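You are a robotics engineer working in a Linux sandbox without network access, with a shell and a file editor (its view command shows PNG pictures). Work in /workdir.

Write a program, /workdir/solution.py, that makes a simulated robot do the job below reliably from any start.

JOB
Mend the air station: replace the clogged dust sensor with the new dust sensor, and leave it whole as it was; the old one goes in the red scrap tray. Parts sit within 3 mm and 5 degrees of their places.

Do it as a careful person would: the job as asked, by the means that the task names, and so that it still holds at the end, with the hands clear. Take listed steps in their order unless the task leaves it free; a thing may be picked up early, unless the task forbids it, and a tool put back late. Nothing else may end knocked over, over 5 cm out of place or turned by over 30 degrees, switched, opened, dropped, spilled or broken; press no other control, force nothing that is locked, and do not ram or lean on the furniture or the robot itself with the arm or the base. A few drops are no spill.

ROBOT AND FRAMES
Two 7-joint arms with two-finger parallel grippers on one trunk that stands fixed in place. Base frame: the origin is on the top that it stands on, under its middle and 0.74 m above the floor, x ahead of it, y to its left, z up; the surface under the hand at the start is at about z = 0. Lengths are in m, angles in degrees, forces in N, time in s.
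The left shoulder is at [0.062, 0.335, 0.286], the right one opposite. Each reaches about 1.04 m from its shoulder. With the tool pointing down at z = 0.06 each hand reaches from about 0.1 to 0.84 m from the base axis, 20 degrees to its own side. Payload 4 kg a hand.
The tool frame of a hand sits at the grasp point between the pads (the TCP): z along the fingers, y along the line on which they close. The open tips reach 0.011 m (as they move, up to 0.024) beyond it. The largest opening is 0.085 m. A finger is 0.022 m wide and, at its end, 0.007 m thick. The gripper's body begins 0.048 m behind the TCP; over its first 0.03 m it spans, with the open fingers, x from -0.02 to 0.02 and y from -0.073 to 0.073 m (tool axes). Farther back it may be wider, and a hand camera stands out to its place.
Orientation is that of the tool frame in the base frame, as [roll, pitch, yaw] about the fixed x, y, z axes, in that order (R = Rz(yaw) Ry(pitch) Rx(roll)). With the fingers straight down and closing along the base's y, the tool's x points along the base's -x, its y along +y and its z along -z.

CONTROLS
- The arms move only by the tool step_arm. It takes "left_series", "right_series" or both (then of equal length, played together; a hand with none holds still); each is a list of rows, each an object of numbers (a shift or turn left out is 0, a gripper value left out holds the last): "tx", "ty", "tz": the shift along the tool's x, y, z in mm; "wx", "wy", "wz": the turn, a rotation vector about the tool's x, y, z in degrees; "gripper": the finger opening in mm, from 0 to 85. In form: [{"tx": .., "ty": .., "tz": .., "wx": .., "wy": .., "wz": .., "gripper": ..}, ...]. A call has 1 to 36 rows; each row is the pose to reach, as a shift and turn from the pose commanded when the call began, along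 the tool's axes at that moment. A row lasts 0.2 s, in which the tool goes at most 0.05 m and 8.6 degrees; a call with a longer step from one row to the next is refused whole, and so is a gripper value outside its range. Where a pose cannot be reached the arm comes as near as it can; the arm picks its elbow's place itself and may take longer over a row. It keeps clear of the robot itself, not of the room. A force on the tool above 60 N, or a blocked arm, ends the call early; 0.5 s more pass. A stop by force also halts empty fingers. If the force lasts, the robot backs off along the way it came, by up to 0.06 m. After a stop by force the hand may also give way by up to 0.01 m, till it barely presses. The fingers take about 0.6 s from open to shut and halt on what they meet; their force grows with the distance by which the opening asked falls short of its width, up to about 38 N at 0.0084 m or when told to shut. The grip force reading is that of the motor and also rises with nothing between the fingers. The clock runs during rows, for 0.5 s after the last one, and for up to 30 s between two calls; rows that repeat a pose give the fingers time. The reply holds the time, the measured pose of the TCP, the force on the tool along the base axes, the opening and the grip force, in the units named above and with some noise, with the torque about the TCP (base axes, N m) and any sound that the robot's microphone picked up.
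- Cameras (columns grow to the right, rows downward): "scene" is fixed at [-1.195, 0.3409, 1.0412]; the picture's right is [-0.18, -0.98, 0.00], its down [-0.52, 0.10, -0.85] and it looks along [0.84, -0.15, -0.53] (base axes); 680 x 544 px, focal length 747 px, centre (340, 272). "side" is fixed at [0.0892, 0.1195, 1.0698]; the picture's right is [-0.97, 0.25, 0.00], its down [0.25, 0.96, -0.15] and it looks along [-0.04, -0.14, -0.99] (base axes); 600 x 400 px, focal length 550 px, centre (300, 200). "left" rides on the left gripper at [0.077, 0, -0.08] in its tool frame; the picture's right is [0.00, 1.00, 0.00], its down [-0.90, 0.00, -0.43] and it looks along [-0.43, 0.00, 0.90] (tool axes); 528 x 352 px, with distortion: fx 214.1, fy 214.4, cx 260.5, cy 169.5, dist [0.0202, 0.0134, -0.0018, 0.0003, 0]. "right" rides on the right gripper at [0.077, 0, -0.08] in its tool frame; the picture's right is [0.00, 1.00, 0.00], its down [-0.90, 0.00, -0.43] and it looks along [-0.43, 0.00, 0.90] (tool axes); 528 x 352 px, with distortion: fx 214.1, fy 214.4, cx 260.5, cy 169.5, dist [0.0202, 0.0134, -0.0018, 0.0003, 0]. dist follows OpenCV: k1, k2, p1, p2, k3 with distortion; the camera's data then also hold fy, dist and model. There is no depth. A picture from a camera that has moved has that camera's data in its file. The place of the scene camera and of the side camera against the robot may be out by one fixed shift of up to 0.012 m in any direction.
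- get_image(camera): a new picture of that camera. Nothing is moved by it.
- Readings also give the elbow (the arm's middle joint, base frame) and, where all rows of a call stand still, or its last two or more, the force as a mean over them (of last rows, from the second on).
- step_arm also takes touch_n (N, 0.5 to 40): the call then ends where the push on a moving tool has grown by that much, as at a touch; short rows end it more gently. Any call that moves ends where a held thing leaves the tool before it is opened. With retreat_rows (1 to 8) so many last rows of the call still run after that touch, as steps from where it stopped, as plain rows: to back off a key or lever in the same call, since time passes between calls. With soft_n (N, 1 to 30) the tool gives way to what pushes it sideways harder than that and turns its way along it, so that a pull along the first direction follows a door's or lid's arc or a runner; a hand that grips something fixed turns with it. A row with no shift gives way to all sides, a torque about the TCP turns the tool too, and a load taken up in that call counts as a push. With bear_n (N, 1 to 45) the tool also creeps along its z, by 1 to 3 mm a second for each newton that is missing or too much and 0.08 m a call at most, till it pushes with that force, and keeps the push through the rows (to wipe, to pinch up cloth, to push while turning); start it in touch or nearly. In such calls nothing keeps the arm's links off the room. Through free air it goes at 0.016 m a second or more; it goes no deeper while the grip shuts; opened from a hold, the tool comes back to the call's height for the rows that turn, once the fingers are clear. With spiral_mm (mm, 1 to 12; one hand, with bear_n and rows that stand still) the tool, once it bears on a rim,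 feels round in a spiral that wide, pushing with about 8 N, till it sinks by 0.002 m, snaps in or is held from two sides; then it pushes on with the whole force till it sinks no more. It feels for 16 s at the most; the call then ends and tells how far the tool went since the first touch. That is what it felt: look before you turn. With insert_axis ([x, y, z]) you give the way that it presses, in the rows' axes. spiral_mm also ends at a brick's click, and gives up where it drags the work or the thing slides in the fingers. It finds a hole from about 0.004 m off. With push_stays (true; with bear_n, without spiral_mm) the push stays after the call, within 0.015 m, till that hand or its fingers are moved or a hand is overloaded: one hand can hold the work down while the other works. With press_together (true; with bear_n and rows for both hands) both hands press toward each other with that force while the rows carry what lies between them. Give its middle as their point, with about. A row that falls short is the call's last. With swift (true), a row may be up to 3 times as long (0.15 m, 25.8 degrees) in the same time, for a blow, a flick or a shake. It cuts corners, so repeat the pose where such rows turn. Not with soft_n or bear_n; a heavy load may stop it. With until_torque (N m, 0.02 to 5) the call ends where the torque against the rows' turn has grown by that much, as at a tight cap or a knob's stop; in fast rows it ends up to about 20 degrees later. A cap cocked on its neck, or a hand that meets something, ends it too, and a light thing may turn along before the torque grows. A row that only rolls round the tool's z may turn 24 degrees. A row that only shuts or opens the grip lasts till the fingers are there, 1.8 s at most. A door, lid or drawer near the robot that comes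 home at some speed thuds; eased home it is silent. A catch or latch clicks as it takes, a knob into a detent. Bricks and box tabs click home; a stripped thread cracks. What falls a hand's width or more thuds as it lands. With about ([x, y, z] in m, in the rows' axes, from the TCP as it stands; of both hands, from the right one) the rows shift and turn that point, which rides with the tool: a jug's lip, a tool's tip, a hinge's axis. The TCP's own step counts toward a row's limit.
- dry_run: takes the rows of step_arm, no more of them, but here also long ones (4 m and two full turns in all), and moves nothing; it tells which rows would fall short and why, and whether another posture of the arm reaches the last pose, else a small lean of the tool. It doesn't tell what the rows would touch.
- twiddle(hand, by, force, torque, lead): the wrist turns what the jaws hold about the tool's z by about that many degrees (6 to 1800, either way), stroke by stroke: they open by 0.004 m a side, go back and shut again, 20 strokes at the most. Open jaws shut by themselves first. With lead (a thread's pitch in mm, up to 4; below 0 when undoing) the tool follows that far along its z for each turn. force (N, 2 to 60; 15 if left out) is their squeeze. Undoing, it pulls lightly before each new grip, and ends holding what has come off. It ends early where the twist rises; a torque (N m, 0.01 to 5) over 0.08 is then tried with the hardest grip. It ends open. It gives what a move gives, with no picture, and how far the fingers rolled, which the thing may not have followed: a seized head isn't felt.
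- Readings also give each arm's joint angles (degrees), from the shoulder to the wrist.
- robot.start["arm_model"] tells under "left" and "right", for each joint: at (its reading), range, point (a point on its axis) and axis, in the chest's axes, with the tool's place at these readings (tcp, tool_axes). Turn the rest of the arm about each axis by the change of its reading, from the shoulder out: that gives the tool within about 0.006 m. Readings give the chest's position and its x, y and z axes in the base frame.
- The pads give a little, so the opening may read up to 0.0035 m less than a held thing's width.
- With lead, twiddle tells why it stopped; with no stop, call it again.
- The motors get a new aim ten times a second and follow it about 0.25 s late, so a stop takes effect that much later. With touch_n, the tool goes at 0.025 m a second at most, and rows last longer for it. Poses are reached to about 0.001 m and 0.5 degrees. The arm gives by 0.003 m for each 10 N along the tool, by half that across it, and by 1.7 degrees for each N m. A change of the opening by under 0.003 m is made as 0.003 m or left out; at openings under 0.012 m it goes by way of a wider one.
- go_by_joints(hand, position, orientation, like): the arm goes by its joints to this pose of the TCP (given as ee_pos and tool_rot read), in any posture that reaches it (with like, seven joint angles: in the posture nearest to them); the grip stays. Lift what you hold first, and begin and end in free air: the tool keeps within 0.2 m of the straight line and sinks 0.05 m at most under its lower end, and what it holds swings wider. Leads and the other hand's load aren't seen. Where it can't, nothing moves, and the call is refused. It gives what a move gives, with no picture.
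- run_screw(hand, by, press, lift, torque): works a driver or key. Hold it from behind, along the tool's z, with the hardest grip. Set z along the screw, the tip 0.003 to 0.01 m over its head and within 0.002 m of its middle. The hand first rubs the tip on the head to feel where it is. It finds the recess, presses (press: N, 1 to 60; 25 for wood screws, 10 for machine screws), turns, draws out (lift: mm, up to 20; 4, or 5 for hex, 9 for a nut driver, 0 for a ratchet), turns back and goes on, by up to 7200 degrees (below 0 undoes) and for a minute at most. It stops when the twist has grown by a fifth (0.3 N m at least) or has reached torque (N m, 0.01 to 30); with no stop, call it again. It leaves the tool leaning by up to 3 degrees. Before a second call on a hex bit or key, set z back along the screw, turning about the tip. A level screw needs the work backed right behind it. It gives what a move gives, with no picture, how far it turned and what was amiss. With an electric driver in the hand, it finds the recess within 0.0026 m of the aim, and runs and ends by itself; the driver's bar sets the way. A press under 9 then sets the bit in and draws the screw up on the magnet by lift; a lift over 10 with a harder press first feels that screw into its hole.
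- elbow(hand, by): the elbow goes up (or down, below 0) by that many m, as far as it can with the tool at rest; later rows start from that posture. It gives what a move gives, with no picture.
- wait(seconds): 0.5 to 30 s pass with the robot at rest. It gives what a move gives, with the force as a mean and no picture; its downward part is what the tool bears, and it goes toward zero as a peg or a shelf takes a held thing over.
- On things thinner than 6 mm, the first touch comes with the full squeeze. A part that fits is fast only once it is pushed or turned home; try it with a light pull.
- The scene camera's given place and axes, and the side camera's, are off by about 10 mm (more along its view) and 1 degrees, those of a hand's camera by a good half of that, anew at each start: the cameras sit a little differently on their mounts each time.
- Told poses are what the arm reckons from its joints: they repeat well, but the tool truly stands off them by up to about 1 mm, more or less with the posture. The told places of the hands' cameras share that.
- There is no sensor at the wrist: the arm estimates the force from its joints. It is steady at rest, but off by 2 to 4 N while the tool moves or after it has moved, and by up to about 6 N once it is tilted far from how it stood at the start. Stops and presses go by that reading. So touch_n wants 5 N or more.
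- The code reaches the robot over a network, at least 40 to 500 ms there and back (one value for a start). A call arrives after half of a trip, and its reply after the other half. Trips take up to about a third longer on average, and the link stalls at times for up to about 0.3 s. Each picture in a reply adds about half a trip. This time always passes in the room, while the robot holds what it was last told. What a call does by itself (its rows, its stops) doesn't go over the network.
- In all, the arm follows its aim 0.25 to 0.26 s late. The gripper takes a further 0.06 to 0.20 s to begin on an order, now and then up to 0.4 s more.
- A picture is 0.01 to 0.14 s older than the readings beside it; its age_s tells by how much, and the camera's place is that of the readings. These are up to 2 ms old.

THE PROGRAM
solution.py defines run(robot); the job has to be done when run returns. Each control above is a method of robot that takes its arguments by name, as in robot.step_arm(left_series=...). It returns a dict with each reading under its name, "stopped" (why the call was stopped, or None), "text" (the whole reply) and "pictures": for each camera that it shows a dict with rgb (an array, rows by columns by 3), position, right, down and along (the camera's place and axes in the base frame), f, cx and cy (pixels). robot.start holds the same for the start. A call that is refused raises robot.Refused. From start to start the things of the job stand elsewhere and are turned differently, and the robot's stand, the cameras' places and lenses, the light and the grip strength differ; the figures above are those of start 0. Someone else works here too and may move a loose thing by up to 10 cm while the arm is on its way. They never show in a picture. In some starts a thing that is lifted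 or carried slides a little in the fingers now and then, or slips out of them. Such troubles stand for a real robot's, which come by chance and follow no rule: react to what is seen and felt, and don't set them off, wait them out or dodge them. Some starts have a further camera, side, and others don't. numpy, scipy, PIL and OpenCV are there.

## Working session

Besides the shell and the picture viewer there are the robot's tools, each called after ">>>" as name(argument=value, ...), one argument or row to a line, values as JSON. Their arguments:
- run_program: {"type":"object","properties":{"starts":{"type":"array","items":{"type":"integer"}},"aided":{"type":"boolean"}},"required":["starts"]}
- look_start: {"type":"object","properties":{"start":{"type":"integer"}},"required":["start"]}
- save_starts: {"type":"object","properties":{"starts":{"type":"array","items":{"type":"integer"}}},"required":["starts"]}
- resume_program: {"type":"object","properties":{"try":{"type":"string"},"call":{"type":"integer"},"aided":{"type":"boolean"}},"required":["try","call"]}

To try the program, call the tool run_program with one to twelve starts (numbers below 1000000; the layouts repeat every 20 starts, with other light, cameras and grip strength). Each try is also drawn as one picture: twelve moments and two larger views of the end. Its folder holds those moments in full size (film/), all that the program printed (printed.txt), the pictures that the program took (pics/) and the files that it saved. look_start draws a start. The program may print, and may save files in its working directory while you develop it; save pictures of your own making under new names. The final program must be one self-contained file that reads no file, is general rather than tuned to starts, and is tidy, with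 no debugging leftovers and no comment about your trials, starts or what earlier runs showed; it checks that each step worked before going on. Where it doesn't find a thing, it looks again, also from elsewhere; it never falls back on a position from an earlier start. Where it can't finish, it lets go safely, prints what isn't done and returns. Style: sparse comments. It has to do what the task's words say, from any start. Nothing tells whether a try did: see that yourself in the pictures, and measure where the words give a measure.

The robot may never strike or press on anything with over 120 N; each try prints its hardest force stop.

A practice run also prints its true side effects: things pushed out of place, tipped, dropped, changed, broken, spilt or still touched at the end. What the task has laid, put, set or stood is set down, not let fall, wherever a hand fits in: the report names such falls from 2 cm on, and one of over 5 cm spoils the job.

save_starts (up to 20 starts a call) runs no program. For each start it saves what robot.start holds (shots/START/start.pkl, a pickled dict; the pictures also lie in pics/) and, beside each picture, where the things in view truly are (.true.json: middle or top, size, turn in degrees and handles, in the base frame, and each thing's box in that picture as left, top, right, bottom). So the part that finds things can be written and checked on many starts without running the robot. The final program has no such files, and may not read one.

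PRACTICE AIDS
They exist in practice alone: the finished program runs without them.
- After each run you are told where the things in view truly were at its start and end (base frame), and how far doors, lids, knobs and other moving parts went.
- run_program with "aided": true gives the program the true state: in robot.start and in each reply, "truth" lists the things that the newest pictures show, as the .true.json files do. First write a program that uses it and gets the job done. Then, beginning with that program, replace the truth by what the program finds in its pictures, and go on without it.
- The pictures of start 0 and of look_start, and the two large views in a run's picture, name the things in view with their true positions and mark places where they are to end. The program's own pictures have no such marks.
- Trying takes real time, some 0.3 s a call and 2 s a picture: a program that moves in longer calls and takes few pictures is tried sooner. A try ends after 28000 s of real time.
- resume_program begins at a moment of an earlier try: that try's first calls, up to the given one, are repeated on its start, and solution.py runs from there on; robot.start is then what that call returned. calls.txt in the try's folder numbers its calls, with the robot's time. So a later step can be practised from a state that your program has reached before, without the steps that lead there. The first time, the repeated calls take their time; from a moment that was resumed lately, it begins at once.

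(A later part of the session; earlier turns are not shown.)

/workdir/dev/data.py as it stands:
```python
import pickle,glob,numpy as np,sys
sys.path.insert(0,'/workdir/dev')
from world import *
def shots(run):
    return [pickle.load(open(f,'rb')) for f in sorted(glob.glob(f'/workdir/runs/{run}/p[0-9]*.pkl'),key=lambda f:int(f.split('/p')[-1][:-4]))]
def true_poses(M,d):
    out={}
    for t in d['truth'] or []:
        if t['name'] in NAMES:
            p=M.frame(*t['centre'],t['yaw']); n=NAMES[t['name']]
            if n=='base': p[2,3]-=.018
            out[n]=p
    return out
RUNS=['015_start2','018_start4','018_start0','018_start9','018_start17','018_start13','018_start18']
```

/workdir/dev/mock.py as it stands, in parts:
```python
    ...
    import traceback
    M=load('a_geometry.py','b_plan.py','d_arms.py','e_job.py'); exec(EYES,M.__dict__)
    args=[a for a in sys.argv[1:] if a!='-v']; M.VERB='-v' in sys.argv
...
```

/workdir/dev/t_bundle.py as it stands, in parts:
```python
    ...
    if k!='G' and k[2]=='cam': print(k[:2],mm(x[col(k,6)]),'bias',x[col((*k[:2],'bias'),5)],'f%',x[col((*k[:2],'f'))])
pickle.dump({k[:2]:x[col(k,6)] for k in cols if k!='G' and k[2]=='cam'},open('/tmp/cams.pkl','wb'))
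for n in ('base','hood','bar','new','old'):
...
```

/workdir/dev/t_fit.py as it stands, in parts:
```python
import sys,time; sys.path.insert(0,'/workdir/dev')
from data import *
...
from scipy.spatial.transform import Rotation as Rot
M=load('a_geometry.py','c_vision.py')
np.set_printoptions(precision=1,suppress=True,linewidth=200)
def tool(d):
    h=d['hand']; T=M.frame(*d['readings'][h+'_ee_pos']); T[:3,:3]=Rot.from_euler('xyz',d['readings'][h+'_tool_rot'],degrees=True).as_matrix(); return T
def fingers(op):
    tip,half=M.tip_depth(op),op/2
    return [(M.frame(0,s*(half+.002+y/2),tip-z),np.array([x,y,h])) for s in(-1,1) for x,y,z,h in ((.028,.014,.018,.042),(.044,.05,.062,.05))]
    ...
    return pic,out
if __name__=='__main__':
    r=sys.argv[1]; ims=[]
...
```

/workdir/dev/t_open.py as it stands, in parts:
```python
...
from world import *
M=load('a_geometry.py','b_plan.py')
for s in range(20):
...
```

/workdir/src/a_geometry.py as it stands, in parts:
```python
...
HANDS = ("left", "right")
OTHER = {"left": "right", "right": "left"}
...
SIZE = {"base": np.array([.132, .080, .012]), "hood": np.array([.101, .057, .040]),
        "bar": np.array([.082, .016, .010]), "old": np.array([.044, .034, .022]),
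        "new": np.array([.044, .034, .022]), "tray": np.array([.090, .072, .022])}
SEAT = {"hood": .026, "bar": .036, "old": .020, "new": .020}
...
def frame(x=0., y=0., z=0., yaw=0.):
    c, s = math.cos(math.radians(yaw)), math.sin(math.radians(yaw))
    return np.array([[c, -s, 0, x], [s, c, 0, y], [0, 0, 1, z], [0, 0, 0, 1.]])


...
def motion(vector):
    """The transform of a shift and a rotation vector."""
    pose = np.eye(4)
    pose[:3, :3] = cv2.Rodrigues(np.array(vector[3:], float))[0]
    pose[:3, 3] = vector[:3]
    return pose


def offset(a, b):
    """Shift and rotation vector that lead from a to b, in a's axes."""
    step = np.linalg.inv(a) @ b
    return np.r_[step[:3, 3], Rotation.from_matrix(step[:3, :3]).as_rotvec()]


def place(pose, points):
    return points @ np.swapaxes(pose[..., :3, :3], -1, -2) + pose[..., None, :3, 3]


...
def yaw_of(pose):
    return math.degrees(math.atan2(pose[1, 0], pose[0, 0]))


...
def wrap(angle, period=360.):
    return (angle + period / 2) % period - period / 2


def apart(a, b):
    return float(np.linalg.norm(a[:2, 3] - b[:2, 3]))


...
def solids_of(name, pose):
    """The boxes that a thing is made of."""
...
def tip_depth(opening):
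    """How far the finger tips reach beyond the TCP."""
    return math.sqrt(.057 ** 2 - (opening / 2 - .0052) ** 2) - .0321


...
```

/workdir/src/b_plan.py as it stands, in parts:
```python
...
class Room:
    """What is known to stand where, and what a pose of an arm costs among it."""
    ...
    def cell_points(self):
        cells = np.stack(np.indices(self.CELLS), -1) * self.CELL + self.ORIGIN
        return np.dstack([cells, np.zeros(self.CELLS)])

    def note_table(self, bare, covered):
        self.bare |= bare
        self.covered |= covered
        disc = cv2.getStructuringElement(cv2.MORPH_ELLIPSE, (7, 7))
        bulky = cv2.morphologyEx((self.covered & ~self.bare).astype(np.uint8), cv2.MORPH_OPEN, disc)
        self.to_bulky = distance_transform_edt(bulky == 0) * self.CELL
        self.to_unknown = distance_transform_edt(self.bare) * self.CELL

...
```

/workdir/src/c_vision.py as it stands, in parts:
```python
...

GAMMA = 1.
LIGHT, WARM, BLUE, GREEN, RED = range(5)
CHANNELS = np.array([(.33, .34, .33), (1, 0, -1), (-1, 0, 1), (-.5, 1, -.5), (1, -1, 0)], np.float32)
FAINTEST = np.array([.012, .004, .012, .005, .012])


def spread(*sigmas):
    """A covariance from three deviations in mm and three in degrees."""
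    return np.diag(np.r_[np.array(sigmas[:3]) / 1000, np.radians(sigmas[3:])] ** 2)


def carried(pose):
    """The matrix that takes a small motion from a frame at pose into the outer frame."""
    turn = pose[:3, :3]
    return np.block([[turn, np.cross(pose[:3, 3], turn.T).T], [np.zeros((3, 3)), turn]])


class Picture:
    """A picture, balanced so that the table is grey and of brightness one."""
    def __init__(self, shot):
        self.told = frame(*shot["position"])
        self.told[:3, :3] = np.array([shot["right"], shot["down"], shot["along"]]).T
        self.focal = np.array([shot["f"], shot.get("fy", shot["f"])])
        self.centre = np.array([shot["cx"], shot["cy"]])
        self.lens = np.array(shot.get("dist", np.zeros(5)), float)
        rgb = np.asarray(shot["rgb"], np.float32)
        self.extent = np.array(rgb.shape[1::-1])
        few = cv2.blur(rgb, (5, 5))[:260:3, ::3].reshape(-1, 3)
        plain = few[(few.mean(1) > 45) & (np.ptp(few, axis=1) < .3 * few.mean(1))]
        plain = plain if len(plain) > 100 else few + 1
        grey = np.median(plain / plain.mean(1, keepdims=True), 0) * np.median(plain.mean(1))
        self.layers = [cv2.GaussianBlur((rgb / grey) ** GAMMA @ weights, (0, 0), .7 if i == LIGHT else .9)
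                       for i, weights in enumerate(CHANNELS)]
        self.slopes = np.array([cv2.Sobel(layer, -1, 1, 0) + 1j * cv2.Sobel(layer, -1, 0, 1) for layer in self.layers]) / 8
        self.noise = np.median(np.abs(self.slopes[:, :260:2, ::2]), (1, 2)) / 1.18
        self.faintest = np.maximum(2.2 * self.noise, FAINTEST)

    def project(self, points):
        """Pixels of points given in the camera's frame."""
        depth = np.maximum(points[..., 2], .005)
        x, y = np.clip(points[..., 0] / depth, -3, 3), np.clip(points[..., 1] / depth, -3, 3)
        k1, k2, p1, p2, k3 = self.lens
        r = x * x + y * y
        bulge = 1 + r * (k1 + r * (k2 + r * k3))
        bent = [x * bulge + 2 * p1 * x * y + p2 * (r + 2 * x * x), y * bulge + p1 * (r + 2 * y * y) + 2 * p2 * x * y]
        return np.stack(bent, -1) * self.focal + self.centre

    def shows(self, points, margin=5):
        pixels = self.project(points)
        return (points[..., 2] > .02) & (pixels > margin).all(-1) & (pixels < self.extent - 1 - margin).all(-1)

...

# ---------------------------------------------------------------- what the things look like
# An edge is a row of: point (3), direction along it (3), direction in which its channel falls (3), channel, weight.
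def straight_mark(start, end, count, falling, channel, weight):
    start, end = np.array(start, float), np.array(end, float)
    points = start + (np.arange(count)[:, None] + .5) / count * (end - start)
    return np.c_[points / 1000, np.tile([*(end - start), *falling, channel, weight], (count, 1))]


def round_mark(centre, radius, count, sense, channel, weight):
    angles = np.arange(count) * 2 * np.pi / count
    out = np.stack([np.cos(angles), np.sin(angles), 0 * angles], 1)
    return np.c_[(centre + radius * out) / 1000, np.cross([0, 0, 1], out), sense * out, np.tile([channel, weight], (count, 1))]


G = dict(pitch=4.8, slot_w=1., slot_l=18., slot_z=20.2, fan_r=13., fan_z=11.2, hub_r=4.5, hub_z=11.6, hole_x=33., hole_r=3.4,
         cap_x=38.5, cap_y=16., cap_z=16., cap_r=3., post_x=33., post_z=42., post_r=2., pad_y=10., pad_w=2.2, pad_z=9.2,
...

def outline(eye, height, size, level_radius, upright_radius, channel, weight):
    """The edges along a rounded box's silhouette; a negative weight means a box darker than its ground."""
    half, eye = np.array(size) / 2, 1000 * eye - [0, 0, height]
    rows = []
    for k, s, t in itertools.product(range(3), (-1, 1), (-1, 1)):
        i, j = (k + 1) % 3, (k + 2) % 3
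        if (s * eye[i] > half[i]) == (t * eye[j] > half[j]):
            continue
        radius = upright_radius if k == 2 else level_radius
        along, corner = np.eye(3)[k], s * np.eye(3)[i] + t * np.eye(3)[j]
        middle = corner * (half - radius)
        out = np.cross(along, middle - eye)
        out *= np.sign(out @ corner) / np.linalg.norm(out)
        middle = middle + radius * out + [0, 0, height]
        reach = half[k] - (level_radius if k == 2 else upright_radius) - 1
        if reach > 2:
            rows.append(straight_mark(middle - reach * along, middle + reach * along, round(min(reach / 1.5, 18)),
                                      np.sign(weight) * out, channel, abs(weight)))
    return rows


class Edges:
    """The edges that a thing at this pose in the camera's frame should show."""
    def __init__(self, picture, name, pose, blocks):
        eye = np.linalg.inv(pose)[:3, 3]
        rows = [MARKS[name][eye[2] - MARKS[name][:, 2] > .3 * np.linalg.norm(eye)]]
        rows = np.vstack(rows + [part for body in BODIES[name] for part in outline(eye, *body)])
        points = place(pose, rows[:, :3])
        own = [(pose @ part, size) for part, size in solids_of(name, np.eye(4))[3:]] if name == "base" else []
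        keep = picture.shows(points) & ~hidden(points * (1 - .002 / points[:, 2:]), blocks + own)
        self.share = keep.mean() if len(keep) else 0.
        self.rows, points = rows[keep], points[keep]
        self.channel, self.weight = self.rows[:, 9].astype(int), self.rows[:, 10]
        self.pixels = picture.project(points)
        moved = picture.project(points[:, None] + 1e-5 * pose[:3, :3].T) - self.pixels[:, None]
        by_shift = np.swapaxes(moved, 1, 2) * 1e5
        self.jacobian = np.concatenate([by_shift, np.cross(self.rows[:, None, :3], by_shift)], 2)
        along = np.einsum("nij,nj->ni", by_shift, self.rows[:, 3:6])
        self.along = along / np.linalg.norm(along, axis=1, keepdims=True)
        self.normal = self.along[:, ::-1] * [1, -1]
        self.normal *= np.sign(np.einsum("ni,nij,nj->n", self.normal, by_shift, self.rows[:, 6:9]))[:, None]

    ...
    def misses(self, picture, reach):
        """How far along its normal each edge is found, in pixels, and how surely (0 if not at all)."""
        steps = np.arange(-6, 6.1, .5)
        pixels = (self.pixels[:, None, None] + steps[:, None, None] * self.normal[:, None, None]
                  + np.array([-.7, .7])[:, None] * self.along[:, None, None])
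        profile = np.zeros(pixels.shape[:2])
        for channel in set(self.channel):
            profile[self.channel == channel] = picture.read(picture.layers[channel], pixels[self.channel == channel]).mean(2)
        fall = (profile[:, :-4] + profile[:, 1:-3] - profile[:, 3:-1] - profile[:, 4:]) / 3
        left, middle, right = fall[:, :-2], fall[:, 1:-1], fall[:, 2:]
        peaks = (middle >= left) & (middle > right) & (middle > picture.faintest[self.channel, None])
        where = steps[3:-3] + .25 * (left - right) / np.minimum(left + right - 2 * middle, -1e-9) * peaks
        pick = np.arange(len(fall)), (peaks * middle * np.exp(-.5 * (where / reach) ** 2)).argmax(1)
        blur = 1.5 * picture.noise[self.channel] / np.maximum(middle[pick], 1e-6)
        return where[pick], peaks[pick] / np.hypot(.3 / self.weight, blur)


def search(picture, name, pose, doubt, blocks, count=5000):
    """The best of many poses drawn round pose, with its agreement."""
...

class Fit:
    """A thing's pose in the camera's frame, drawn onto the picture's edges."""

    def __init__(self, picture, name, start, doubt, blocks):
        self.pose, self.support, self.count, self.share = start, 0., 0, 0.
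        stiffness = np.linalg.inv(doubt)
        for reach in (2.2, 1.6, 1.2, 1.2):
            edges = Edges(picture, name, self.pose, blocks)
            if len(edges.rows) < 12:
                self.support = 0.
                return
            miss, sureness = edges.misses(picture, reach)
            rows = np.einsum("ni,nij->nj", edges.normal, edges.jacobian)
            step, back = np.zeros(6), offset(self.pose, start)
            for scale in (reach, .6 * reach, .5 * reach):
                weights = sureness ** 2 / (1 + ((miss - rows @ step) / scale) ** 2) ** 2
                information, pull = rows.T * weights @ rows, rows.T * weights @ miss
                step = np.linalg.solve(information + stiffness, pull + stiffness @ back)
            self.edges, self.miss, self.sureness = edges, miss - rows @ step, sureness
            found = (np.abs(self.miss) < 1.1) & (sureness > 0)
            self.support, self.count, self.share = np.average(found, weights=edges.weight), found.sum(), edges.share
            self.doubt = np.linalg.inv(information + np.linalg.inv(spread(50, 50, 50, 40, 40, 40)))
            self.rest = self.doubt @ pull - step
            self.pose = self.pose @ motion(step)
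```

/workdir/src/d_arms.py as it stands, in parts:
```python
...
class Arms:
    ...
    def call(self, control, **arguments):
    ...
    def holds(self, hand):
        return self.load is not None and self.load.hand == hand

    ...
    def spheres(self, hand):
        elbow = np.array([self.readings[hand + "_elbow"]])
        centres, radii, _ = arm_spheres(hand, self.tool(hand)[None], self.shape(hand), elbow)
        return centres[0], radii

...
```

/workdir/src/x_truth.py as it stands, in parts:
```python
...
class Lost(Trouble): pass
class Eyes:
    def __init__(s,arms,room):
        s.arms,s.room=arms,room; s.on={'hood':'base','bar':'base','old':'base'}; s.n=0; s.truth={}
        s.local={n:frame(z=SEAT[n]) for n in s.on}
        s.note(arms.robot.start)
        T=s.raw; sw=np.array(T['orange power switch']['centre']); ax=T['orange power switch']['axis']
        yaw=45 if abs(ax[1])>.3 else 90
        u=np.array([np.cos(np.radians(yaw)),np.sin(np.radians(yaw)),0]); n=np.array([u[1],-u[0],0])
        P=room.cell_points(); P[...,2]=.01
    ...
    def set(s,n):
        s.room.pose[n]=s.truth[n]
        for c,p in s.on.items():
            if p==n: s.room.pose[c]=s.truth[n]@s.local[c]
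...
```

View /tmp/m.png

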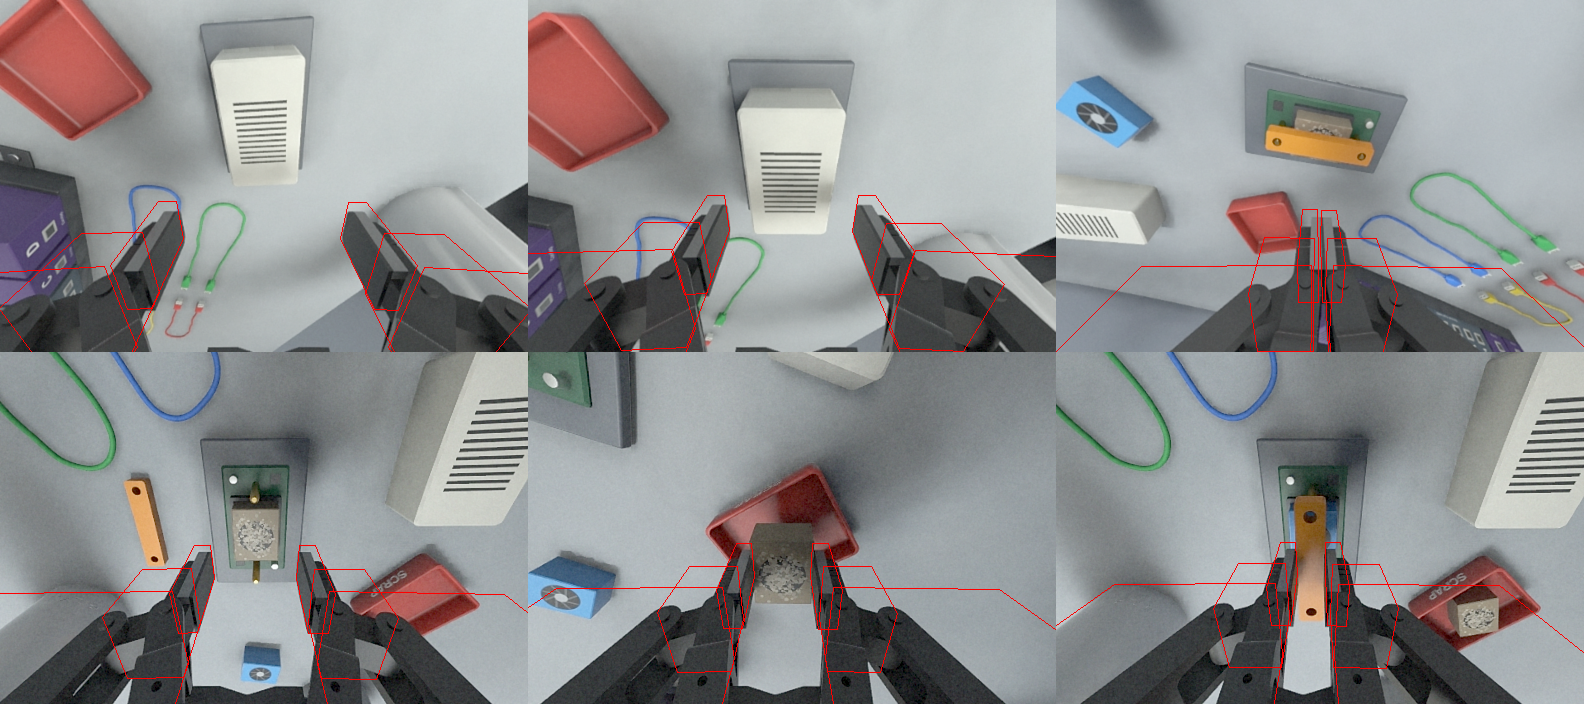

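```bash
cd /workdir && cp src/c_vision.py dev/c_vision_param.py && sed -i "s#M=load('a_geometry.py','c_vision.py')#M=load('a_geometry.py','../dev/c_vision_param.py')#" dev/t_fit.py && python - <<'E'
s=open('src/c_vision.py').read()
a=s.index("GAMMA = 1.\n"); b=s.index("def spread")
s=s[:a]+'''LIGHT, WARM, BLUE, GREEN, RED = range(5)
CHANNELS = np.array([(.33, .34, .33), (1, 0, -1), (-1, 0, 1), (-.5, 1, -.5), (1, -1, 0)], np.float32)
FAINTEST = np.array([.012, .004, .012, .005, .012])
GAMMA = 1.4
# Ranges of brightness and of the warm, green and red channels relative to it.
TINT = {"base": ((.1, 1.2), (-.35, .08), (.09, .6), (-.8, -.08)), "hood": ((.45, 9), (.05, .24), (-.02, .06), (0, .13)),
        "bar": ((.2, 9), (.6, 3), (-.22, .06), (.3, 1.1)), "old": ((.15, 1.6), (.18, .75), (-.2, .07), (.06, .55)),
        "new": ((.2, 9), (-1.4, -.4), (-.12, .12), (-.8, -.18)), "tray": ((.12, 9), (.5, 3), (-2, -.24), (.5, 3))}


'''+s[b:]
a=s.index("        self.layers = [cv2"); b=s.index("    def project")
s=s[:a]+'''        rgb = (rgb / grey).astype(np.float32)
        soft = [cv2.GaussianBlur(rgb @ weights, (0, 0), .7 if i == LIGHT else .9) for i, weights in enumerate(CHANNELS)]
        self.layers = [cv2.GaussianBlur(rgb ** GAMMA @ weights, (0, 0), .7 if i == LIGHT else .9)
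                       for i, weights in enumerate(CHANNELS)]
        self.slopes = np.array([cv2.Sobel(layer, -1, 1, 0) + 1j * cv2.Sobel(layer, -1, 0, 1) for layer in soft]) / 8
        self.noise = np.median(np.abs(self.slopes[:, :260:2, ::2]), (1, 2)) / 1.18
        self.faintest = np.maximum(2.2 * self.noise, FAINTEST)
        self.light = cv2.GaussianBlur(soft[LIGHT], (0, 0), 1)
        self.tints = [self.light] + [cv2.GaussianBlur(soft[i], (0, 0), 1) / (self.light + .05) for i in (WARM, GREEN, RED)]

    def tinted(self, ranges):
        return np.all([(low < tint) & (tint < high) for tint, (low, high) in zip(self.tints, ranges)], 0).astype(np.uint8)

    def ray(self, pixel):
        matrix = np.array([[self.focal[0], 0, self.centre[0]], [0, self.focal[1], self.centre[1]], [0, 0, 1]])
        return np.r_[cv2.undistortPoints(np.array([[pixel]], float), matrix, self.lens).ravel(), 1]

'''+s[b:]
a=s.index("    def shows"); b=s.index("# ---------------------------------------------------------------- what")
s=s[:a]+'''    def shows(self, points, blocks):
        """Which points (camera frame) lie in the picture and not behind one of the blocks."""
        pixels = self.project(points)
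        seen = (points[:, 2] > .02) & (pixels > 4).all(1) & (pixels < self.extent - [5, 20]).all(1)
        poses, halves = np.array([pose for pose, _ in blocks]), np.array([size for _, size in blocks])[:, None] / 2
        eye = -poses[:, None, :3, 3] @ poses[:, :3, :3]
        rays = (points[seen] * (1 - .002 / points[seen, 2:])) @ poses[:, :3, :3] + 1e-12
        near, far = (-halves - eye) / rays, (halves - eye) / rays
        enter, leave = np.minimum(near, far).max(2), np.maximum(near, far).min(2)
        seen[seen] = ~((enter < leave) & (enter > 0) & (enter < 1)).any(0)
        return seen

    def read(self, layer, pixels):
        return map_coordinates(layer, np.moveaxis(pixels[..., ::-1], -1, 0), float, order=1, mode="nearest")


'''+s[b:]
a=s.index("G = dict("); b=s.index("def outline")
s=s[:a]+'''SLOTS = 4.78 * np.arange(-5, 6)
MARKS = {
    "base": [round_mark((s * 38.9, s * 16, 15.7), 2.75, 8, 1, LIGHT, .8) for s in (-1, 1)]
    + [round_mark((s * 33, 0, 42.3), 1.5, 6, 1, LIGHT, .8) for s in (-1, 1)]
    + [straight_mark((-10.5, 10 * s + 2.1 * t, 9), (10.5, 10 * s + 2.1 * t, 9), 7, (0, t, 0), WARM, .7)
       for s in (-1, 1) for t in (-1, 1)],
    "hood": [straight_mark((x + 1.06 * s, -15, 20.4), (x + 1.06 * s, 15, 20.4), 3, (-s, 0, 0), LIGHT, 1) for x in SLOTS for s in (-1, 1)]
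    + [straight_mark((x - 1, 17.95 * s, 20.4), (x + 1, 17.95 * s, 20.4), 1, (0, -s, 0), LIGHT, 1) for x in SLOTS for s in (-1, 1)],
    "bar": [round_mark((s * 33, 0, 5), 3.33, 8, -1, WARM, .8) for s in (-1, 1)],
    "new": [round_mark((0, 0, 10.8), 12.95, 20, -1, BLUE, 1), round_mark((0, 0, 10.8), 4.4, 8, 1, LIGHT, .8)],
    "old": [], "tray": []}
# Rounded boxes as they appear: height of the middle, size, radii of level and upright edges (mm), channel, weight.
BODIES = {"base": [(7.5, (95.8, 52, 3), 2.3, 2, GREEN, .8), (0, (132.1, 80.4, 12), 1.8, 2, LIGHT, -.6)],
          "hood": [(0, (100.7, 56.8, 40.8), 2.3, 4.3, WARM, .7)], "bar": [(0, (82, 16.1, 10), 0, 2, WARM, 1)],
          "new": [(0, (43.7, 33.8, 22), 1.1, .8, BLUE, 1)], "old": [(0, (43.7, 33.8, 22), 1.1, .8, WARM, .6)],
          "tray": [(0, (90, 72, 22), 1, 5, RED, .6)]}


'''+s[b:]
a=s.index("        rows = [MARKS[name]"); b=s.index("        self.share = keep")
s=s[:a]+'''        rows = [mark for mark in MARKS[name] if eye[2] - mark[0, 2] > .3 * np.linalg.norm(eye)]
        rows = np.vstack(rows + [part for body in BODIES[name] for part in outline(eye, *body)] + [np.zeros((0, 11))])
        points = place(pose, rows[:, :3])
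        keep = picture.shows(points, blocks)
'''+s[b:]
s=s.replace('''profile[:, 4:]) / 3
''','''profile[:, 4:]) / 3
        fall /= GAMMA * np.maximum(picture.read(picture.light, self.pixels), .1)[:, None] ** (GAMMA - 1)
''')
a=s.index("class Fit:")
s=s[:a]+'''class Fit:
    """A thing's pose in the camera's frame, drawn onto the picture's edges, and how well it suits them."""

    def __init__(self, picture, name, start, doubt, blocks):
        self.pose, self.support, self.share, self.colour = start, 0., 0., 0.
        stiffness = np.linalg.inv(doubt)
        for reach in (2.2, 1.6, 1.2, 1.2):
            edges = Edges(picture, name, self.pose, blocks)
            if len(edges.rows) < 12:
                return
            miss, sureness = edges.misses(picture, reach)
            rows = np.einsum("ni,nij->nj", edges.normal, edges.jacobian)
            step, back = np.zeros(6), offset(self.pose, start)
            for scale in (reach, .6 * reach, .5 * reach):
                weights = sureness ** 2 / (1 + ((miss - rows @ step) / scale) ** 2) ** 2 / 3
                information, pull = rows.T * weights @ rows, rows.T * weights @ miss
                step = np.linalg.solve(information + stiffness, pull + stiffness @ back)
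            self.pose = self.pose @ motion(step)
        self.doubt = np.linalg.inv(information + np.linalg.inv(spread(50, 50, 50, 40, 40, 40)))
        self.rest = self.doubt @ (pull - information @ step)
        self.support = np.average((np.abs(miss - rows @ step) < 1.1) & (sureness > 0), weights=edges.weight)
        self.share, self.colour = edges.share, colour_share(picture, name, self.pose, blocks)

    def sound(self, support, share):
        return self.support > support and self.share > share and self.colour > .45


def colour_share(picture, name, pose, blocks):
    """How much of a thing's visible faces has its colour; one if next to nothing of them shows."""
    height, size = BODIES[name][0][:2]
    eye, steps = np.linalg.inv(pose)[:3, 3], (-.86, -.7, -.35, 0, .35, .7, .86)
    faces = [np.roll([np.sign(eye[k]), u, v], k) for k in range(3) for u in steps for v in steps
             if abs(eye[k]) - size[k] / 2000 > .3 * np.linalg.norm(eye) and max(abs(u), abs(v)) > .8]
    points = place(pose, (np.reshape(faces, (-1, 3)) * size / 2 + [0, 0, height]) / 1000)
    points = points[picture.shows(points, blocks)]
    return picture.read(picture.tinted(TINT[name]), picture.project(points)).mean() if len(points) > 4 else 1.
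'''
open('src/c_vision.py','w').write(s)
E
cat > src/c_z_eyes.py <<'E'


# ---------------------------------------------------------------- keeping track

class Eyes:
    """A Kalman filter over the things' poses and over how the two hand cameras sit on their mounts."""
    PART = {key: slice(6 * i, 6 * i + 6) for i, key in enumerate(HANDS + tuple(SIZE))}

    def __init__(self, arms, room):
        self.arms, self.room = arms, room
        self.mount = {hand: np.eye(4) for hand in HANDS}
        self.doubt = np.zeros((6 * len(self.PART),) * 2)
        for hand in HANDS:
            self.doubt[self.PART[hand], self.PART[hand]] = spread(4.5, 4.5, 4.5, .5, .5, .5)
        self.on = {"old": "base", "bar": "base", "hood": "base"}
        self.missing = set(SIZE)
        self.changes = 0
        self.hand = self.picture = None
        room.pose.update({name: frame(z=.006 + SEAT.get(name, 0)) for name in ("base", *self.on)})
        for name in self.on:
            self.loosen([name], spread(.4, .4, 0, 0, 0, .4))

    # -- who carries whom

    def carrier(self, name):
        return self.on.get(name, name)

    def group(self, name):
        return [other for other in self.room.pose if self.carrier(other) == self.carrier(name)]

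    def face(self, name):
        """The thing whose edges tell where this one is."""
        if self.carrier(name) == "base" and self.on.get("hood") == "base":
            return "hood"
        return self.carrier(name) if self.carrier(name) == "base" else name

    def held(self, name):
        return self.arms.load is not None and self.arms.load.name == name

    def loosen(self, names, doubt, about=None):
        """Let these things have moved as one, by doubt in the axes of the first or of about."""
        about = self.room.pose[names[0]] if about is None else about
        spread_out = np.zeros((len(self.doubt), 6))
        for name in names:
            spread_out[self.PART[name]] = carried(np.linalg.inv(self.room.pose[name]) @ about)
        self.doubt += spread_out @ doubt @ spread_out.T

    def jostle(self, name, shift, turn):
        self.loosen(self.group(name), spread(shift, shift, 0, 0, 0, turn), frame(*self.room.pose[name][:3, 3]))

    def forget(self, name):
        self.doubt[self.PART[name]] = self.doubt[:, self.PART[name]] = 0

    def detach(self, name):
        """The thing is in the fingers now, centred between them."""
        self.jostle(name, 1, 1)
        self.on.pop(name, None)
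        self.forget(name)
        tool = self.room.pose[name] @ np.linalg.inv(self.arms.load.pose)
        self.loosen([name], spread(2, .25, 2, .4, 1.5, .3), tool)

    def attach(self, name, carrier, pose):
        """The thing has been let go at pose, on carrier or on the table."""
        self.room.pose[name] = pose
        self.forget(name)
        if carrier:
            self.on[name] = carrier
            copy = np.eye(len(self.doubt))
            copy[self.PART[name], self.PART[carrier]] = carried(np.linalg.inv(pose) @ self.room.pose[carrier])
            self.doubt = copy @ self.doubt @ copy.T
            self.jostle(carrier, 1, 1)
        play = .5 if carrier == "base" else 2.5
        self.loosen([name], spread(play, play, 0, 0, 0, play), frame(*pose[:3, 3]))

    def unsure(self, hand):
        """How badly the sideways place of the hand's camera is known."""
        return math.sqrt(np.linalg.eigvalsh(self.doubt[self.PART[hand], self.PART[hand]][:3, :3])[-1])

    # -- one picture

    def snap(self, hand):
        picture = Picture(self.arms.call("get_image", camera=hand)["pictures"][hand])
        way = offset(self.picture.told, picture.told) if hand == self.hand else np.ones(6)
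        drift = .55 * math.sqrt(min(np.linalg.norm(way * [5, 5, 5, 1, 1, 1]), 1))
        self.hand, self.picture = hand, picture
        resting = [name for name in self.room.pose if not self.held(name)]
        self.loosen(resting, spread(drift, drift, 0, 0, 0, drift / 6), frame(*picture.told[:3, 3]))

    def camera(self):
        return self.picture.told @ self.mount[self.hand]

    def blocks(self, name=None):
        """The boxes that may hide the thing, in the camera's frame."""
        boxes = []
        for other, pose in self.room.pose.items():
            inside = name == "hood" and self.carrier(name) == self.carrier(other) or (other, name) == ("tray", "old")
            if other != name and other not in self.missing and not inside:
                boxes += [(part, size + .002) for part, size in solids_of(other, pose)]
        if name == "base":
            boxes += solids_of(name, self.room.pose[name])[3:]
        tool, opening = self.arms.tool(self.hand), self.arms.opening(self.hand)
        for side, (x, y, z, back, gap) in itertools.product((-1, 1), FINGER_BOXES):
            boxes.append((tool @ frame(0, side * (opening / 2 + gap + y / 2), tip_depth(opening) - back), np.array([x, y, z])))
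        centres, radii = self.arms.spheres(OTHER[self.hand])
        boxes += [(frame(*centre), np.full(3, 1.8 * radius)) for centre, radius in zip(centres, radii) if radius > .01]
        boxes += [(frame(z=.045), np.array([.1, .1, .09])), (frame(-.025, 0, .1025), np.array([.19, .058, .027])),
                  (frame(-.04, 0, .26), np.array([.12, .05, .3]))]
        back = np.linalg.inv(self.camera())
        return [(back @ pose, size) for pose, size in boxes]

    def expect(self, name):
        """A thing's pose in the camera's frame, its dependence on the state, and its covariance."""
        pose = np.linalg.inv(self.camera()) @ self.room.pose[name]
        link = np.zeros((6, len(self.doubt)))
        link[:, self.PART[name]], link[:, self.PART[self.hand]] = np.eye(6), -carried(np.linalg.inv(pose))
        return pose, link, link @ self.doubt @ link.T

    def surprise(self, name, fit):
        """What the fit says against what was expected, the covariance of that, and its squared size."""
        pose, _, doubt = self.expect(name)
        sight = np.r_[pose[:3, 3] @ pose[:3, :3], 0, 0, 0]
        lateral = .12 + .8 * np.linalg.norm(sight)
        doubt = doubt + fit.doubt + spread(lateral, lateral, lateral + .2, .6, .6, .2) + np.outer(sight, sight) * .004 ** 2
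        news = offset(pose, fit.pose) + fit.rest
        return news, doubt, news @ np.linalg.solve(doubt, news)

    def absorb(self, name, fit):
        news, doubt, size = self.surprise(name, fit)
        gain = self.doubt @ self.expect(name)[1].T @ np.linalg.inv(doubt * max(size / 16, 1))
        step = gain @ news
        self.doubt = self.doubt - gain @ (doubt * max(size / 16, 1)) @ gain.T
        for hand in HANDS:
            self.mount[hand] = self.mount[hand] @ motion(step[self.PART[hand]])
        for other, pose in self.room.pose.items():
            self.room.pose[other] = pose @ motion(step[self.PART[other]])
            if self.held(other):
                self.arms.load.pose = self.arms.load.pose @ motion(step[self.PART[other]])

    def follow(self, name, slack):
        """Fit a thing near where it is expected."""
        pose, _, doubt = self.expect(name)
        blocks = self.blocks(name)
        start = search(self.picture, name, pose, doubt + slack, blocks, 2500)[1]
        return Fit(self.picture, name, start, doubt + slack, blocks)

    def candidates(self, name, rests, heights, slack):
        """Fits of the thing to each patch of its colour, for each way of lying and height of its middle."""
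        picture, camera, blocks = self.picture, self.camera(), self.blocks(name)
        mask = cv2.morphologyEx(picture.tinted(TINT[name]), cv2.MORPH_OPEN, np.ones((2, 2) if name == "base" else (4, 4)))
        mask = cv2.morphologyEx(mask, cv2.MORPH_CLOSE, np.ones((7, 7)))
        mount_doubt, fits = self.doubt[self.PART[self.hand], self.PART[self.hand]], []
        for contour in cv2.findContours(mask, cv2.RETR_EXTERNAL, cv2.CHAIN_APPROX_SIMPLE)[0]:
            patch = cv2.moments(cv2.convexHull(contour))
            if patch["m00"] < 120:
                continue
            ray = picture.ray((patch["m10"] / patch["m00"], patch["m01"] / patch["m00"]))
            downward, tries = -(camera[:3, :3] @ ray)[2], []
            for rest, height in zip(rests, heights) if downward > .35 * np.linalg.norm(ray) else ():
                depth = (camera[2, 3] - height) / downward
                area = patch["m00"] * depth ** 2 / picture.focal.prod() / np.linalg.norm(ray)
                middle = place(camera, depth * ray[None])[0]
                if not .3 < area / np.prod(np.sort(SIZE[name])[1:]) * (2.2 if name == "base" else 1) < 2.6 or depth > .7:
                    continue
                for yaw in range(0, 180 if rest[2, 2] ** 2 > .5 else 360, 15):
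                    upright = frame(*middle[:2], height)
                    pose = np.linalg.inv(camera) @ upright @ frame(yaw=yaw) @ rest
                    turn, view = carried(np.linalg.inv(frame(yaw=yaw) @ rest)), carried(np.linalg.inv(pose))
                    doubt = turn @ slack @ turn.T + view @ mount_doubt @ view.T
                    tries.append((*search(picture, name, pose, doubt, blocks, 900), doubt))
            for _, pose, doubt in sorted(tries, key=lambda entry: -entry[0])[:3]:
                fits.append(Fit(picture, name, search(picture, name, pose, doubt, blocks)[1], doubt, blocks))
        return fits

    def relocate(self, name, fit):
        """Shift a thing, and what it carries, over the table to where the fit has it."""
        was, now = self.room.pose.get(name), self.camera() @ fit.pose
        if was is None:
            was = self.room.pose[name] = frame(z=SIZE[name][2] / 2)
        eye = self.camera()[:3, 3]
        middle = eye + (now[:3, 3] - eye) * (eye[2] - was[2, 3]) / (eye[2] - now[2, 3])
        turn = math.degrees(Rotation.from_matrix(now[:3, :3] @ was[:3, :3].T).as_rotvec()[2])
        if was[2, 2] > .9:
            turn = wrap(turn, 180)
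            fit.pose = fit.pose if (now[:3, 0] @ (frame(yaw=turn) @ was)[:3, 0]) > 0 else fit.pose @ frame(yaw=180)
        shift = frame(*middle[:2], yaw=turn) @ frame(*-was[:2, 3])
        for other in self.group(name):
            self.room.pose[other] = shift @ self.room.pose[other]
        self.jostle(name, 20, 20)
        self.missing -= set(self.group(name))
        self.absorb(name, fit)
        self.changes += apart(was, self.room.pose[name]) > .008 or abs(turn) > 8

    def check(self, name, closely):
        """Confirm a thing where it should be, or find where it went; tell whether it was seen."""
        known = name not in self.missing
        fit = self.follow(name, spread(2.5, 2.5, 1, 1, 1, 2.5)) if known else None
        if known and fit.sound(.6, .1):
            news, doubt, size = self.surprise(name, fit)
            if size < (24 if closely else 100):
                if closely:
                    self.absorb(name, fit)
                return True
        lying = self.room.pose.get(name, frame(z=SIZE[name][2] / 2))
        rest = np.eye(4) if lying[2, 2] > .9 else frame(*-lying[:3, 3]) @ lying
        fits = self.candidates(name, [rest], [lying[2, 3]], spread(6, 6, .7, .7, .7, 6))
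        fits = [found for found in fits if found.sound(.75, .45)] + ([fit] if known and fit.sound(.7, .25) else [])
        if fits:
            self.relocate(name, max(fits, key=lambda found: found.support))
        elif known and fit.share > .5 and fit.colour < .2:
            self.missing |= set(self.group(name))
            self.changes += 1
        return bool(fits)

    def check_load(self):
        """Measure how the held thing sits in the fingers."""
        load = self.arms.load
        tool = self.room.pose[load.name] @ np.linalg.inv(load.pose)
        self.loosen([load.name], spread(3, .05, 3, .05, 2, .05), tool)
        turn = carried(np.linalg.inv(load.pose))
        fit = self.follow(load.name, turn @ spread(5, .5, 4, .5, 4, .5) @ turn.T)
        if fit.support > .5:
            self.absorb(load.name, fit)
        return fit.support > .5

    def look(self, hand, *wanted):
        """Take a picture and check every thing against it, the wanted ones closely; tell which were seen."""
        self.snap(hand)
        seen = set()
        if self.arms.holds(hand) and self.check_load():
            seen.add(self.arms.load.name)
        faces = [self.face(name) for name in wanted]
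        for name in dict.fromkeys(faces + [self.face(name) for name in SIZE if name not in self.on]):
            if not self.held(name) and self.check(name, name in faces):
                seen |= set(self.group(name))
        return seen

    def chart_table(self):
        """Note where the last picture shows bare table and where it shows something else."""
        picture = self.picture
        light, warm, green, _ = picture.tints
        shade = .12 * np.clip(1 - light, 0, 1) ** 2
        steep = np.abs(cv2.GaussianBlur(picture.slopes[LIGHT].real, (0, 0), 1)
                       + 1j * cv2.GaussianBlur(picture.slopes[LIGHT].imag, (0, 0), 1)) / (light + .1)
        plain = (light > .42) & (warm < .05) & (warm > -.055 - shade) & (np.abs(green) < .03) & (steep < .035)
        points = place(np.linalg.inv(self.camera()), self.room.cell_points().reshape(-1, 3))
        seen = picture.shows(points, [(pose, size + .008) for pose, size in self.blocks()])
        seen &= np.linalg.norm(points, axis=1) < 2.2 * self.camera()[2, 3]
        bare = picture.read(plain.astype(np.uint8), picture.project(points)) > .7
        self.room.note_table((seen & bare).reshape(Room.CELLS), (seen & ~bare).reshape(Room.CELLS))
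        return (seen & ~bare).reshape(Room.CELLS)
E
python - <<'E'
s=open('/workdir/src/c_z_eyes.py').read()
s=s.replace('''class Eyes:''','''# Boxes round a finger: size in x, y, z, how far behind the tip, how far out from the pad.
FINGER_BOXES = ((.024, .009, .038, .018, .001), (.034, .022, .026, .040, .003), (.042, .060, .060, .075, .004))


class Eyes:''')
open('/workdir/src/c_z_eyes.py','w').write(s)
E
cat > dev/replay.py <<'E'
import sys,time; sys.path.insert(0,'/workdir/dev')
from data import *
import cv2,types
M=load('a_geometry.py','b_plan.py','c_vision.py','c_z_eyes.py','d_arms.py')
np.set_printoptions(precision=1,suppress=True,linewidth=200)
def mm(v): return np.r_[1000*v[:3],np.degrees(v[3:])]
def err(p,t):
    e=t[:3,:3].T@(p[:3,3]-t[:3,3]); return np.r_[1000*e,M.wrap(M.yaw_of(p)-M.yaw_of(t),180)]
class R:
    class Refused(Exception): pass
    def get_image(s,camera): return dict(s.d['readings'],pictures={camera:s.d['pic']})
cams=pickle.load(open('/tmp/cams.pkl','rb'))
def replay(r,verbose=True):
    S=shots(r); rob=R(); rob.start=S[0]['readings']; room=M.Room([[0,0,0]]); arms=M.Arms(rob,room); E=M.Eyes(arms,room)
    for i,d in enumerate(S,1):
        rob.d=d; arms.readings.update(d['readings']); TP=true_poses(M,d); h=d['hand']
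        if arms.load and (not d['load'] or d['load'][1]!=arms.load.name):
            n=arms.load.name; arms.load=None; c=d['on'].get(n)
            E.attach(n,c,room.pose[c]@np.linalg.inv(d['pose'][c])@d['pose'][n] if c else d['pose'][n])
        if d['load']:
            if not arms.load:
                arms.load=types.SimpleNamespace(hand=d['load'][0],name=d['load'][1],width=d['load'][2],pose=d['load'][3].copy()); E.detach(arms.load.name)
            room.pose[arms.load.name]=arms.tool(arms.load.hand)@arms.load.pose
        t=time.time(); want=list(M.SIZE) if d['tag']=='scan' else [] if d['tag']=='bare' else [d['tag']]
        log=[]; ab=E.absorb
        def spy(n,f): log.append('%s s%.2f v%.2f c%.2f x%.0f'%(n,f.support,f.share,f.colour,E.surprise(n,f)[2])); ab(n,f)
        E.absorb=spy; c0=E.changes
        seen=E.look(h,*want); del E.absorb
        if d['tag']=='scan' or i<6: E.chart_table()
        o=f"{i} {h[0]} {d['tag']} {time.time()-t:.1f}s "+'; '.join(log)
        for n in want[:1]+([arms.load.name] if arms.load else []):
            if n in TP and n in room.pose: o+=f" |{n} {err(room.pose[n],TP[n])}"
        o+=f" cam{mm(M.offset(M.motion(cams[(r,h)]),E.mount[h]))[:3] if (r,h) in cams else ''} u{1000*E.unsure(h):.1f}"
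        if E.changes>c0: o+=' CHANGE'
        if E.missing: o+=f' missing {E.missing}'
        if set(want[:1])-seen: o+=' UNSEEN'
        if verbose: print(o)
    return room
if __name__=='__main__':
    for r in sys.argv[1:]:
        room=replay(r)
        cv2.imwrite(f'/tmp/tab_{r}.png',cv2.resize(np.dstack([room.bare*255,(room.to_bulky==0)*255,(room.covered&~room.bare)*255]).astype(np.uint8)[::-1,::-1],None,fx=2,fy=2,interpolation=cv2.INTER_NEAREST))
E
python dev/replay.py 018_start13 018_start17
```

```text
1 l scan 0.8s hood s1.00 v1.00 c1.00 x1 |base [ 2.2 -0.1 -0.  -0.5] cam[-1.1  3.1  0.2] u4.4 CHANGE missing {'tray', 'new'}
2 r scan 0.5s hood s1.00 v0.88 c1.00 x5; tray s0.75 v1.00 c0.80 x2 |base [ 0.1  1.2 -0.   0. ] cam[ 0.6 -1.  -0.1] u3.5 CHANGE missing {'new'}
3 l base 0.2s hood s1.00 v1.00 c1.00 x2 |base [ 1.5  1.3 -0.   0. ] cam[-1.5  1.1  0.7] u2.0 missing {'new'}
4 l base 0.3s hood s1.00 v1.00 c1.00 x2; new s1.00 v1.00 c0.85 x1 |base [ 0.4  0.1 -0.   0.2] cam[-0.4  0.3  0. ] u1.1 CHANGE
5 l base 0.2s hood s0.97 v1.00 c1.00 x0 |base [ 0.5  0.2 -0.   0.2] cam[-0.5  0.3  0.1] u0.8
6 l base 0.1s hood s0.88 v1.00 c1.00 x2 |base [ 0.3  0.1 -0.   0.1] cam[-0.7  0.2  0.3] u0.7
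7 l base 0.1s hood s0.92 v1.00 c0.59 x1 |base [ 0.2 -0.  -0.   0.2] cam[-0.7  0.2  0.4] u0.7
8 l bare 0.1s hood s0.82 v1.00 c0.42 x1 |hood [-0.4 -0.2  0.1  0.4] cam[-0.4  0.2  0.4] u0.7
9 l base 0.1s base s0.92 v0.78 c0.76 x1 |base [-0.3  0.4 -0.  -0.2] cam[-0.5  0.2  0.4] u0.6
10 l base 0.1s base s0.93 v0.73 c0.97 x3 |base [-0.1  0.4 -0.  -0.2] cam[-0.6  0.2  0.3] u0.6
11 l bare 0.1s bar s0.90 v1.00 c0.81 x2 |bar [-0.9 -0.1 -0.1  0.2] cam[-0.4  0.2  0.3] u0.6
12 l base 0.1s base s0.87 v0.75 c0.83 x0 |base [-0.2  0.1 -0.  -0.2] cam[-0.4  0.2  0.3] u0.6
13 l base 0.1s base s0.89 v0.83 c0.94 x1 |base [-0.1  0.2 -0.  -0.2] cam[-0.4  0.2  0.2] u0.6
14 l tray 0.1s old s0.66 v1.00 c0.93 x0; tray s1.00 v0.90 c0.92 x0 |tray [ 0.6 -0.   0.  -0.3] |old [-0.4  0.4 -0.   0.2] cam[-0.4  0.2  0.2] u0.5
15 l tray 0.1s tray s0.72 v0.71 c0.91 x1 |tray [ 0.4  0.2  0.  -0.2] |old [ 0.5  0.2  0.6 -0.2] cam[-0.4  0.2  0.2] u0.5
16 l new 0.1s new s1.00 v1.00 c1.00 x7 |new [-1.2  0.8  0.   0.4] cam[-0.3  0.3  0.2] u0.5
17 l new 0.1s new s1.00 v1.00 c0.93 x1 |new [-0.9  0.7  0.   0.5] cam[-0.2  0.3  0.2] u0.5
18 l base 0.1s new s0.91 v1.00 c0.97 x1; base s0.91 v0.78 c0.88 x0 |base [-0.   0.5 -0.  -0.3] |new [ 0.1  0.1  0.1 -0.3] cam[-0.2  0.3  0.2] u0.5
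19 l base 0.1s new s0.91 v1.00 c0.96 x1; base s0.90 v0.56 c1.00 x1 |base [-0.   0.7 -0.  -0.4] |new [-0.2  0.4  0.3  0.3] cam[-0.2  0.3  0.2] u0.5
20 l bar 0.1s bar s1.00 v1.00 c1.00 x1 |bar [0.5 0.6 0.  0.1] cam[-0.2  0.2  0.2] u0.5
21 l bar 0.1s bar s0.95 v1.00 c1.00 x0 |bar [0.5 0.5 0.  0.1] cam[-0.2  0.2  0.2] u0.5
22 l base 0.1s bar s0.93 v1.00 c0.75 x0; base s0.89 v0.63 c0.60 x0 |base [-0.1  0.6 -0.  -0.4] |bar [-0.7 -0.   0.3 -0.4] cam[-0.2  0.2  0.2] u0.5
23 l base 0.1s bar s0.93 v1.00 c0.96 x0; base s0.94 v0.52 c0.86 x1 |base [-0.1  0.7 -0.  -0.4] |bar [-0.5 -0.1  0.5  0.1] cam[-0.2  0.2  0.2] u0.5
24 l hood 0.1s hood s1.00 v1.00 c1.00 x1 |hood [-0.6  0.3  0.   0.1] cam[-0.2  0.1  0.2] u0.5
25 l hood 0.1s hood s0.99 v1.00 c1.00 x1 |hood [-0.5  0.4  0.   0.2] cam[-0.2  0.1  0.1] u0.5
26 l base 0.1s hood s0.90 v1.00 c0.92 x1; base s0.88 v0.37 c0.69 x1 |base [ 0.   0.5 -0.  -0.4] |hood [ 0.5  0.3 -0.3 -0.4] cam[-0.3  0.1  0.2] u0.4
27 l base 0.1s hood s0.94 v1.00 c0.91 x1; base s0.94 v0.23 c1.00 x1 |base [ 0.2  0.4 -0.  -0.3] |hood [ 0.5  0.4 -0.2 -0. ] cam[-0.2  0.1  0.1] u0.4
1 l scan 0.6s hood s0.92 v1.00 c1.00 x5; new s0.88 v1.00 c1.00 x3; tray s1.00 v1.00 c1.00 x7 |base [ 5.   0.1 -0.  -0.7] cam[ 1.8 -2.4 -1.2] u4.2 CHANGE
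2 r scan 0.2s hood s0.88 v1.00 c1.00 x3; new s0.88 v1.00 c0.97 x1; tray s1.00 v1.00 c1.00 x4 |base [ 7.  -2.2 -0.  -0.8] cam[3.8 6.1 1.2] u3.5
3 l base 0.2s hood s1.00 v1.00 c1.00 x6 |base [ 1.7 -2.2 -0.  -0.4] cam[ 1.7 -1.3 -0.8] u2.5
4 l base 0.2s hood s0.86 v1.00 c1.00 x2 |base [ 0.4  0.6 -0.  -0.4] cam[-0.6  0.2  0.1] u1.4
5 l base 0.2s hood s0.93 v1.00 c1.00 x1 |base [ 0.5  0.6 -0.  -0.2] cam[-0.5  0.   0.1] u0.8
6 l base 0.1s hood s1.00 v1.00 c1.00 x2 |base [ 0.3  0.6 -0.  -0.2] cam[-0.5 -0.1 -0.1] u0.6
7 l base 0.1s hood s1.00 v1.00 c1.00 x1 |base [ 0.3  0.6 -0.  -0.1] cam[-0.5 -0.1 -0.1] u0.6
8 l bare 0.1s hood s0.87 v1.00 c0.73 x0 |hood [ 0.8  0.5 -0.4 -0. ] cam[-0.4 -0.1 -0.1] u0.6
9 r base 0.1s base s0.93 v0.66 c0.92 x1 |base [ 1.5 -0.4 -0.  -0.3] cam[1.5 0.3 0.2] u1.7
10 r base 0.1s base s0.87 v0.83 c0.71 x2 |base [ 0.7 -0.1 -0.  -0.3] cam[ 0.5 -0.   0.3] u1.2
11 r base 0.1s base s0.88 v0.66 c0.99 x1 |base [ 0.1 -0.2 -0.  -0.2] cam[-0.2  0.   0.2] u0.9
12 r base 0.2s base s1.00 v0.82 c0.89 x0 |base [ 0.4 -0.  -0.  -0.2] cam[-0.5 -0.   0.2] u0.8
13 r base 0.1s base s0.91 v0.74 c0.94 x0 |base [ 0.3 -0.  -0.  -0.2] cam[-0.4 -0.   0.2] u0.8
14 r bare 0.1s bar s0.98 v1.00 c0.85 x1 |bar [ 0.1 -0.2 -0.6  0.3] cam[-0.6  0.   0.2] u0.7
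15 r base 0.1s base s0.97 v0.85 c0.89 x0 |base [ 0.6 -0.1 -0.  -0.2] cam[-0.6  0.   0.1] u0.7
16 r base 0.1s base s0.97 v0.80 c0.99 x1 |base [ 0.5  0.  -0.  -0.2] cam[-0.5  0.   0.1] u0.7
17 r tray 0.1s old s0.60 v1.00 c0.90 x1; tray s1.00 v0.92 c1.00 x1 |tray [ 0.2 -0.7  0.   0.2] |old [-0.7  0.4  0.7 -0.2] cam[-0.4  0.  -0. ] u0.6
18 r tray 0.1s tray s0.77 v0.71 c1.00 x12 |tray [ 0.3 -1.6  0.   0.2] |old [ 0.   0.1  0.4 -0.2] cam[-0.2  0.1  0.1] u0.6
19 r new 0.1s new s0.87 v1.00 c1.00 x20 |new [ 0.4  1.1  0.  -0.3] cam[-0.2  0.3  0. ] u0.6
20 r new 0.1s new s1.00 v1.00 c0.91 x2 |new [ 0.1  0.7  0.  -0.1] cam[-0.2  0.3  0. ] u0.6
21 r base 0.2s new s0.94 v1.00 c0.96 x0; base s0.97 v0.89 c0.86 x0 |base [ 0.5  0.1 -0.  -0.4] |new [-1.   0.5  0.7  0.1] cam[-0.2  0.3  0.1] u0.6
22 r base 0.1s new s0.94 v1.00 c0.93 x0; base s0.89 v0.58 c1.00 x0 |base [ 0.5  0.1 -0.  -0.4] |new [-0.6  0.6  0.4  0.1] cam[-0.2  0.3  0.1] u0.6
23 r bar 0.1s bar s1.00 v1.00 c0.92 x1 |bar [-0.1  0.   0.   0.3] cam[-0.2  0.2  0.1] u0.6
24 r bar 0.1s bar s0.95 v1.00 c0.97 x0 |bar [-0.1 -0.1  0.   0.3] cam[-0.2  0.2  0.1] u0.6
25 r base 0.1s bar s0.97 v1.00 c0.75 x1; base s1.00 v0.62 c0.82 x0 |base [ 0.6  0.2 -0.  -0.3] |bar [-0.2 -0.   0.3 -0.4] cam[-0.1  0.2  0.1] u0.6
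26 r base 0.1s bar s0.97 v1.00 c0.94 x1; base s0.97 v0.54 c0.81 x1 |base [ 0.5  0.2 -0.  -0.2] |bar [0.3 0.5 0.3 0.2] cam[-0.2  0.3  0.1] u0.6
27 l hood 0.3s hood s0.98 v0.98 c1.00 x0 |hood [ 1.3 -5.9  0.  -0.4] cam[-0.2 -0.2 -0.1] u0.6 CHANGE
28 r hood 0.3s hood s0.79 v1.00 c0.84 x0 |hood [-0.3 -0.1  0.  -0. ] cam[-0.2  0.3  0.1] u0.5
29 r hood 0.1s hood s0.98 v1.00 c0.73 x1 |hood [-0.3  0.2  0.  -0.2] cam[-0.2  0.3  0.1] u0.5
30 r base 0.1s hood s0.78 v1.00 c0.54 x1; base s0.98 v0.39 c0.90 x0 |base [ 0.4  0.1 -0.  -0.2] |hood [-0.7  0.6  0.3 -0.2] cam[-0.2  0.3  0.1] u0.5
31 r base 0.1s hood s0.83 v1.00 c0.29 x0; base s0.79 v0.38 c0.68 x0 |base [ 0.4  0.2 -0.  -0.2] |hood [-1.2 -0.1  0.  -0.2] cam[-0.2  0.3  0.1] u0.5
```

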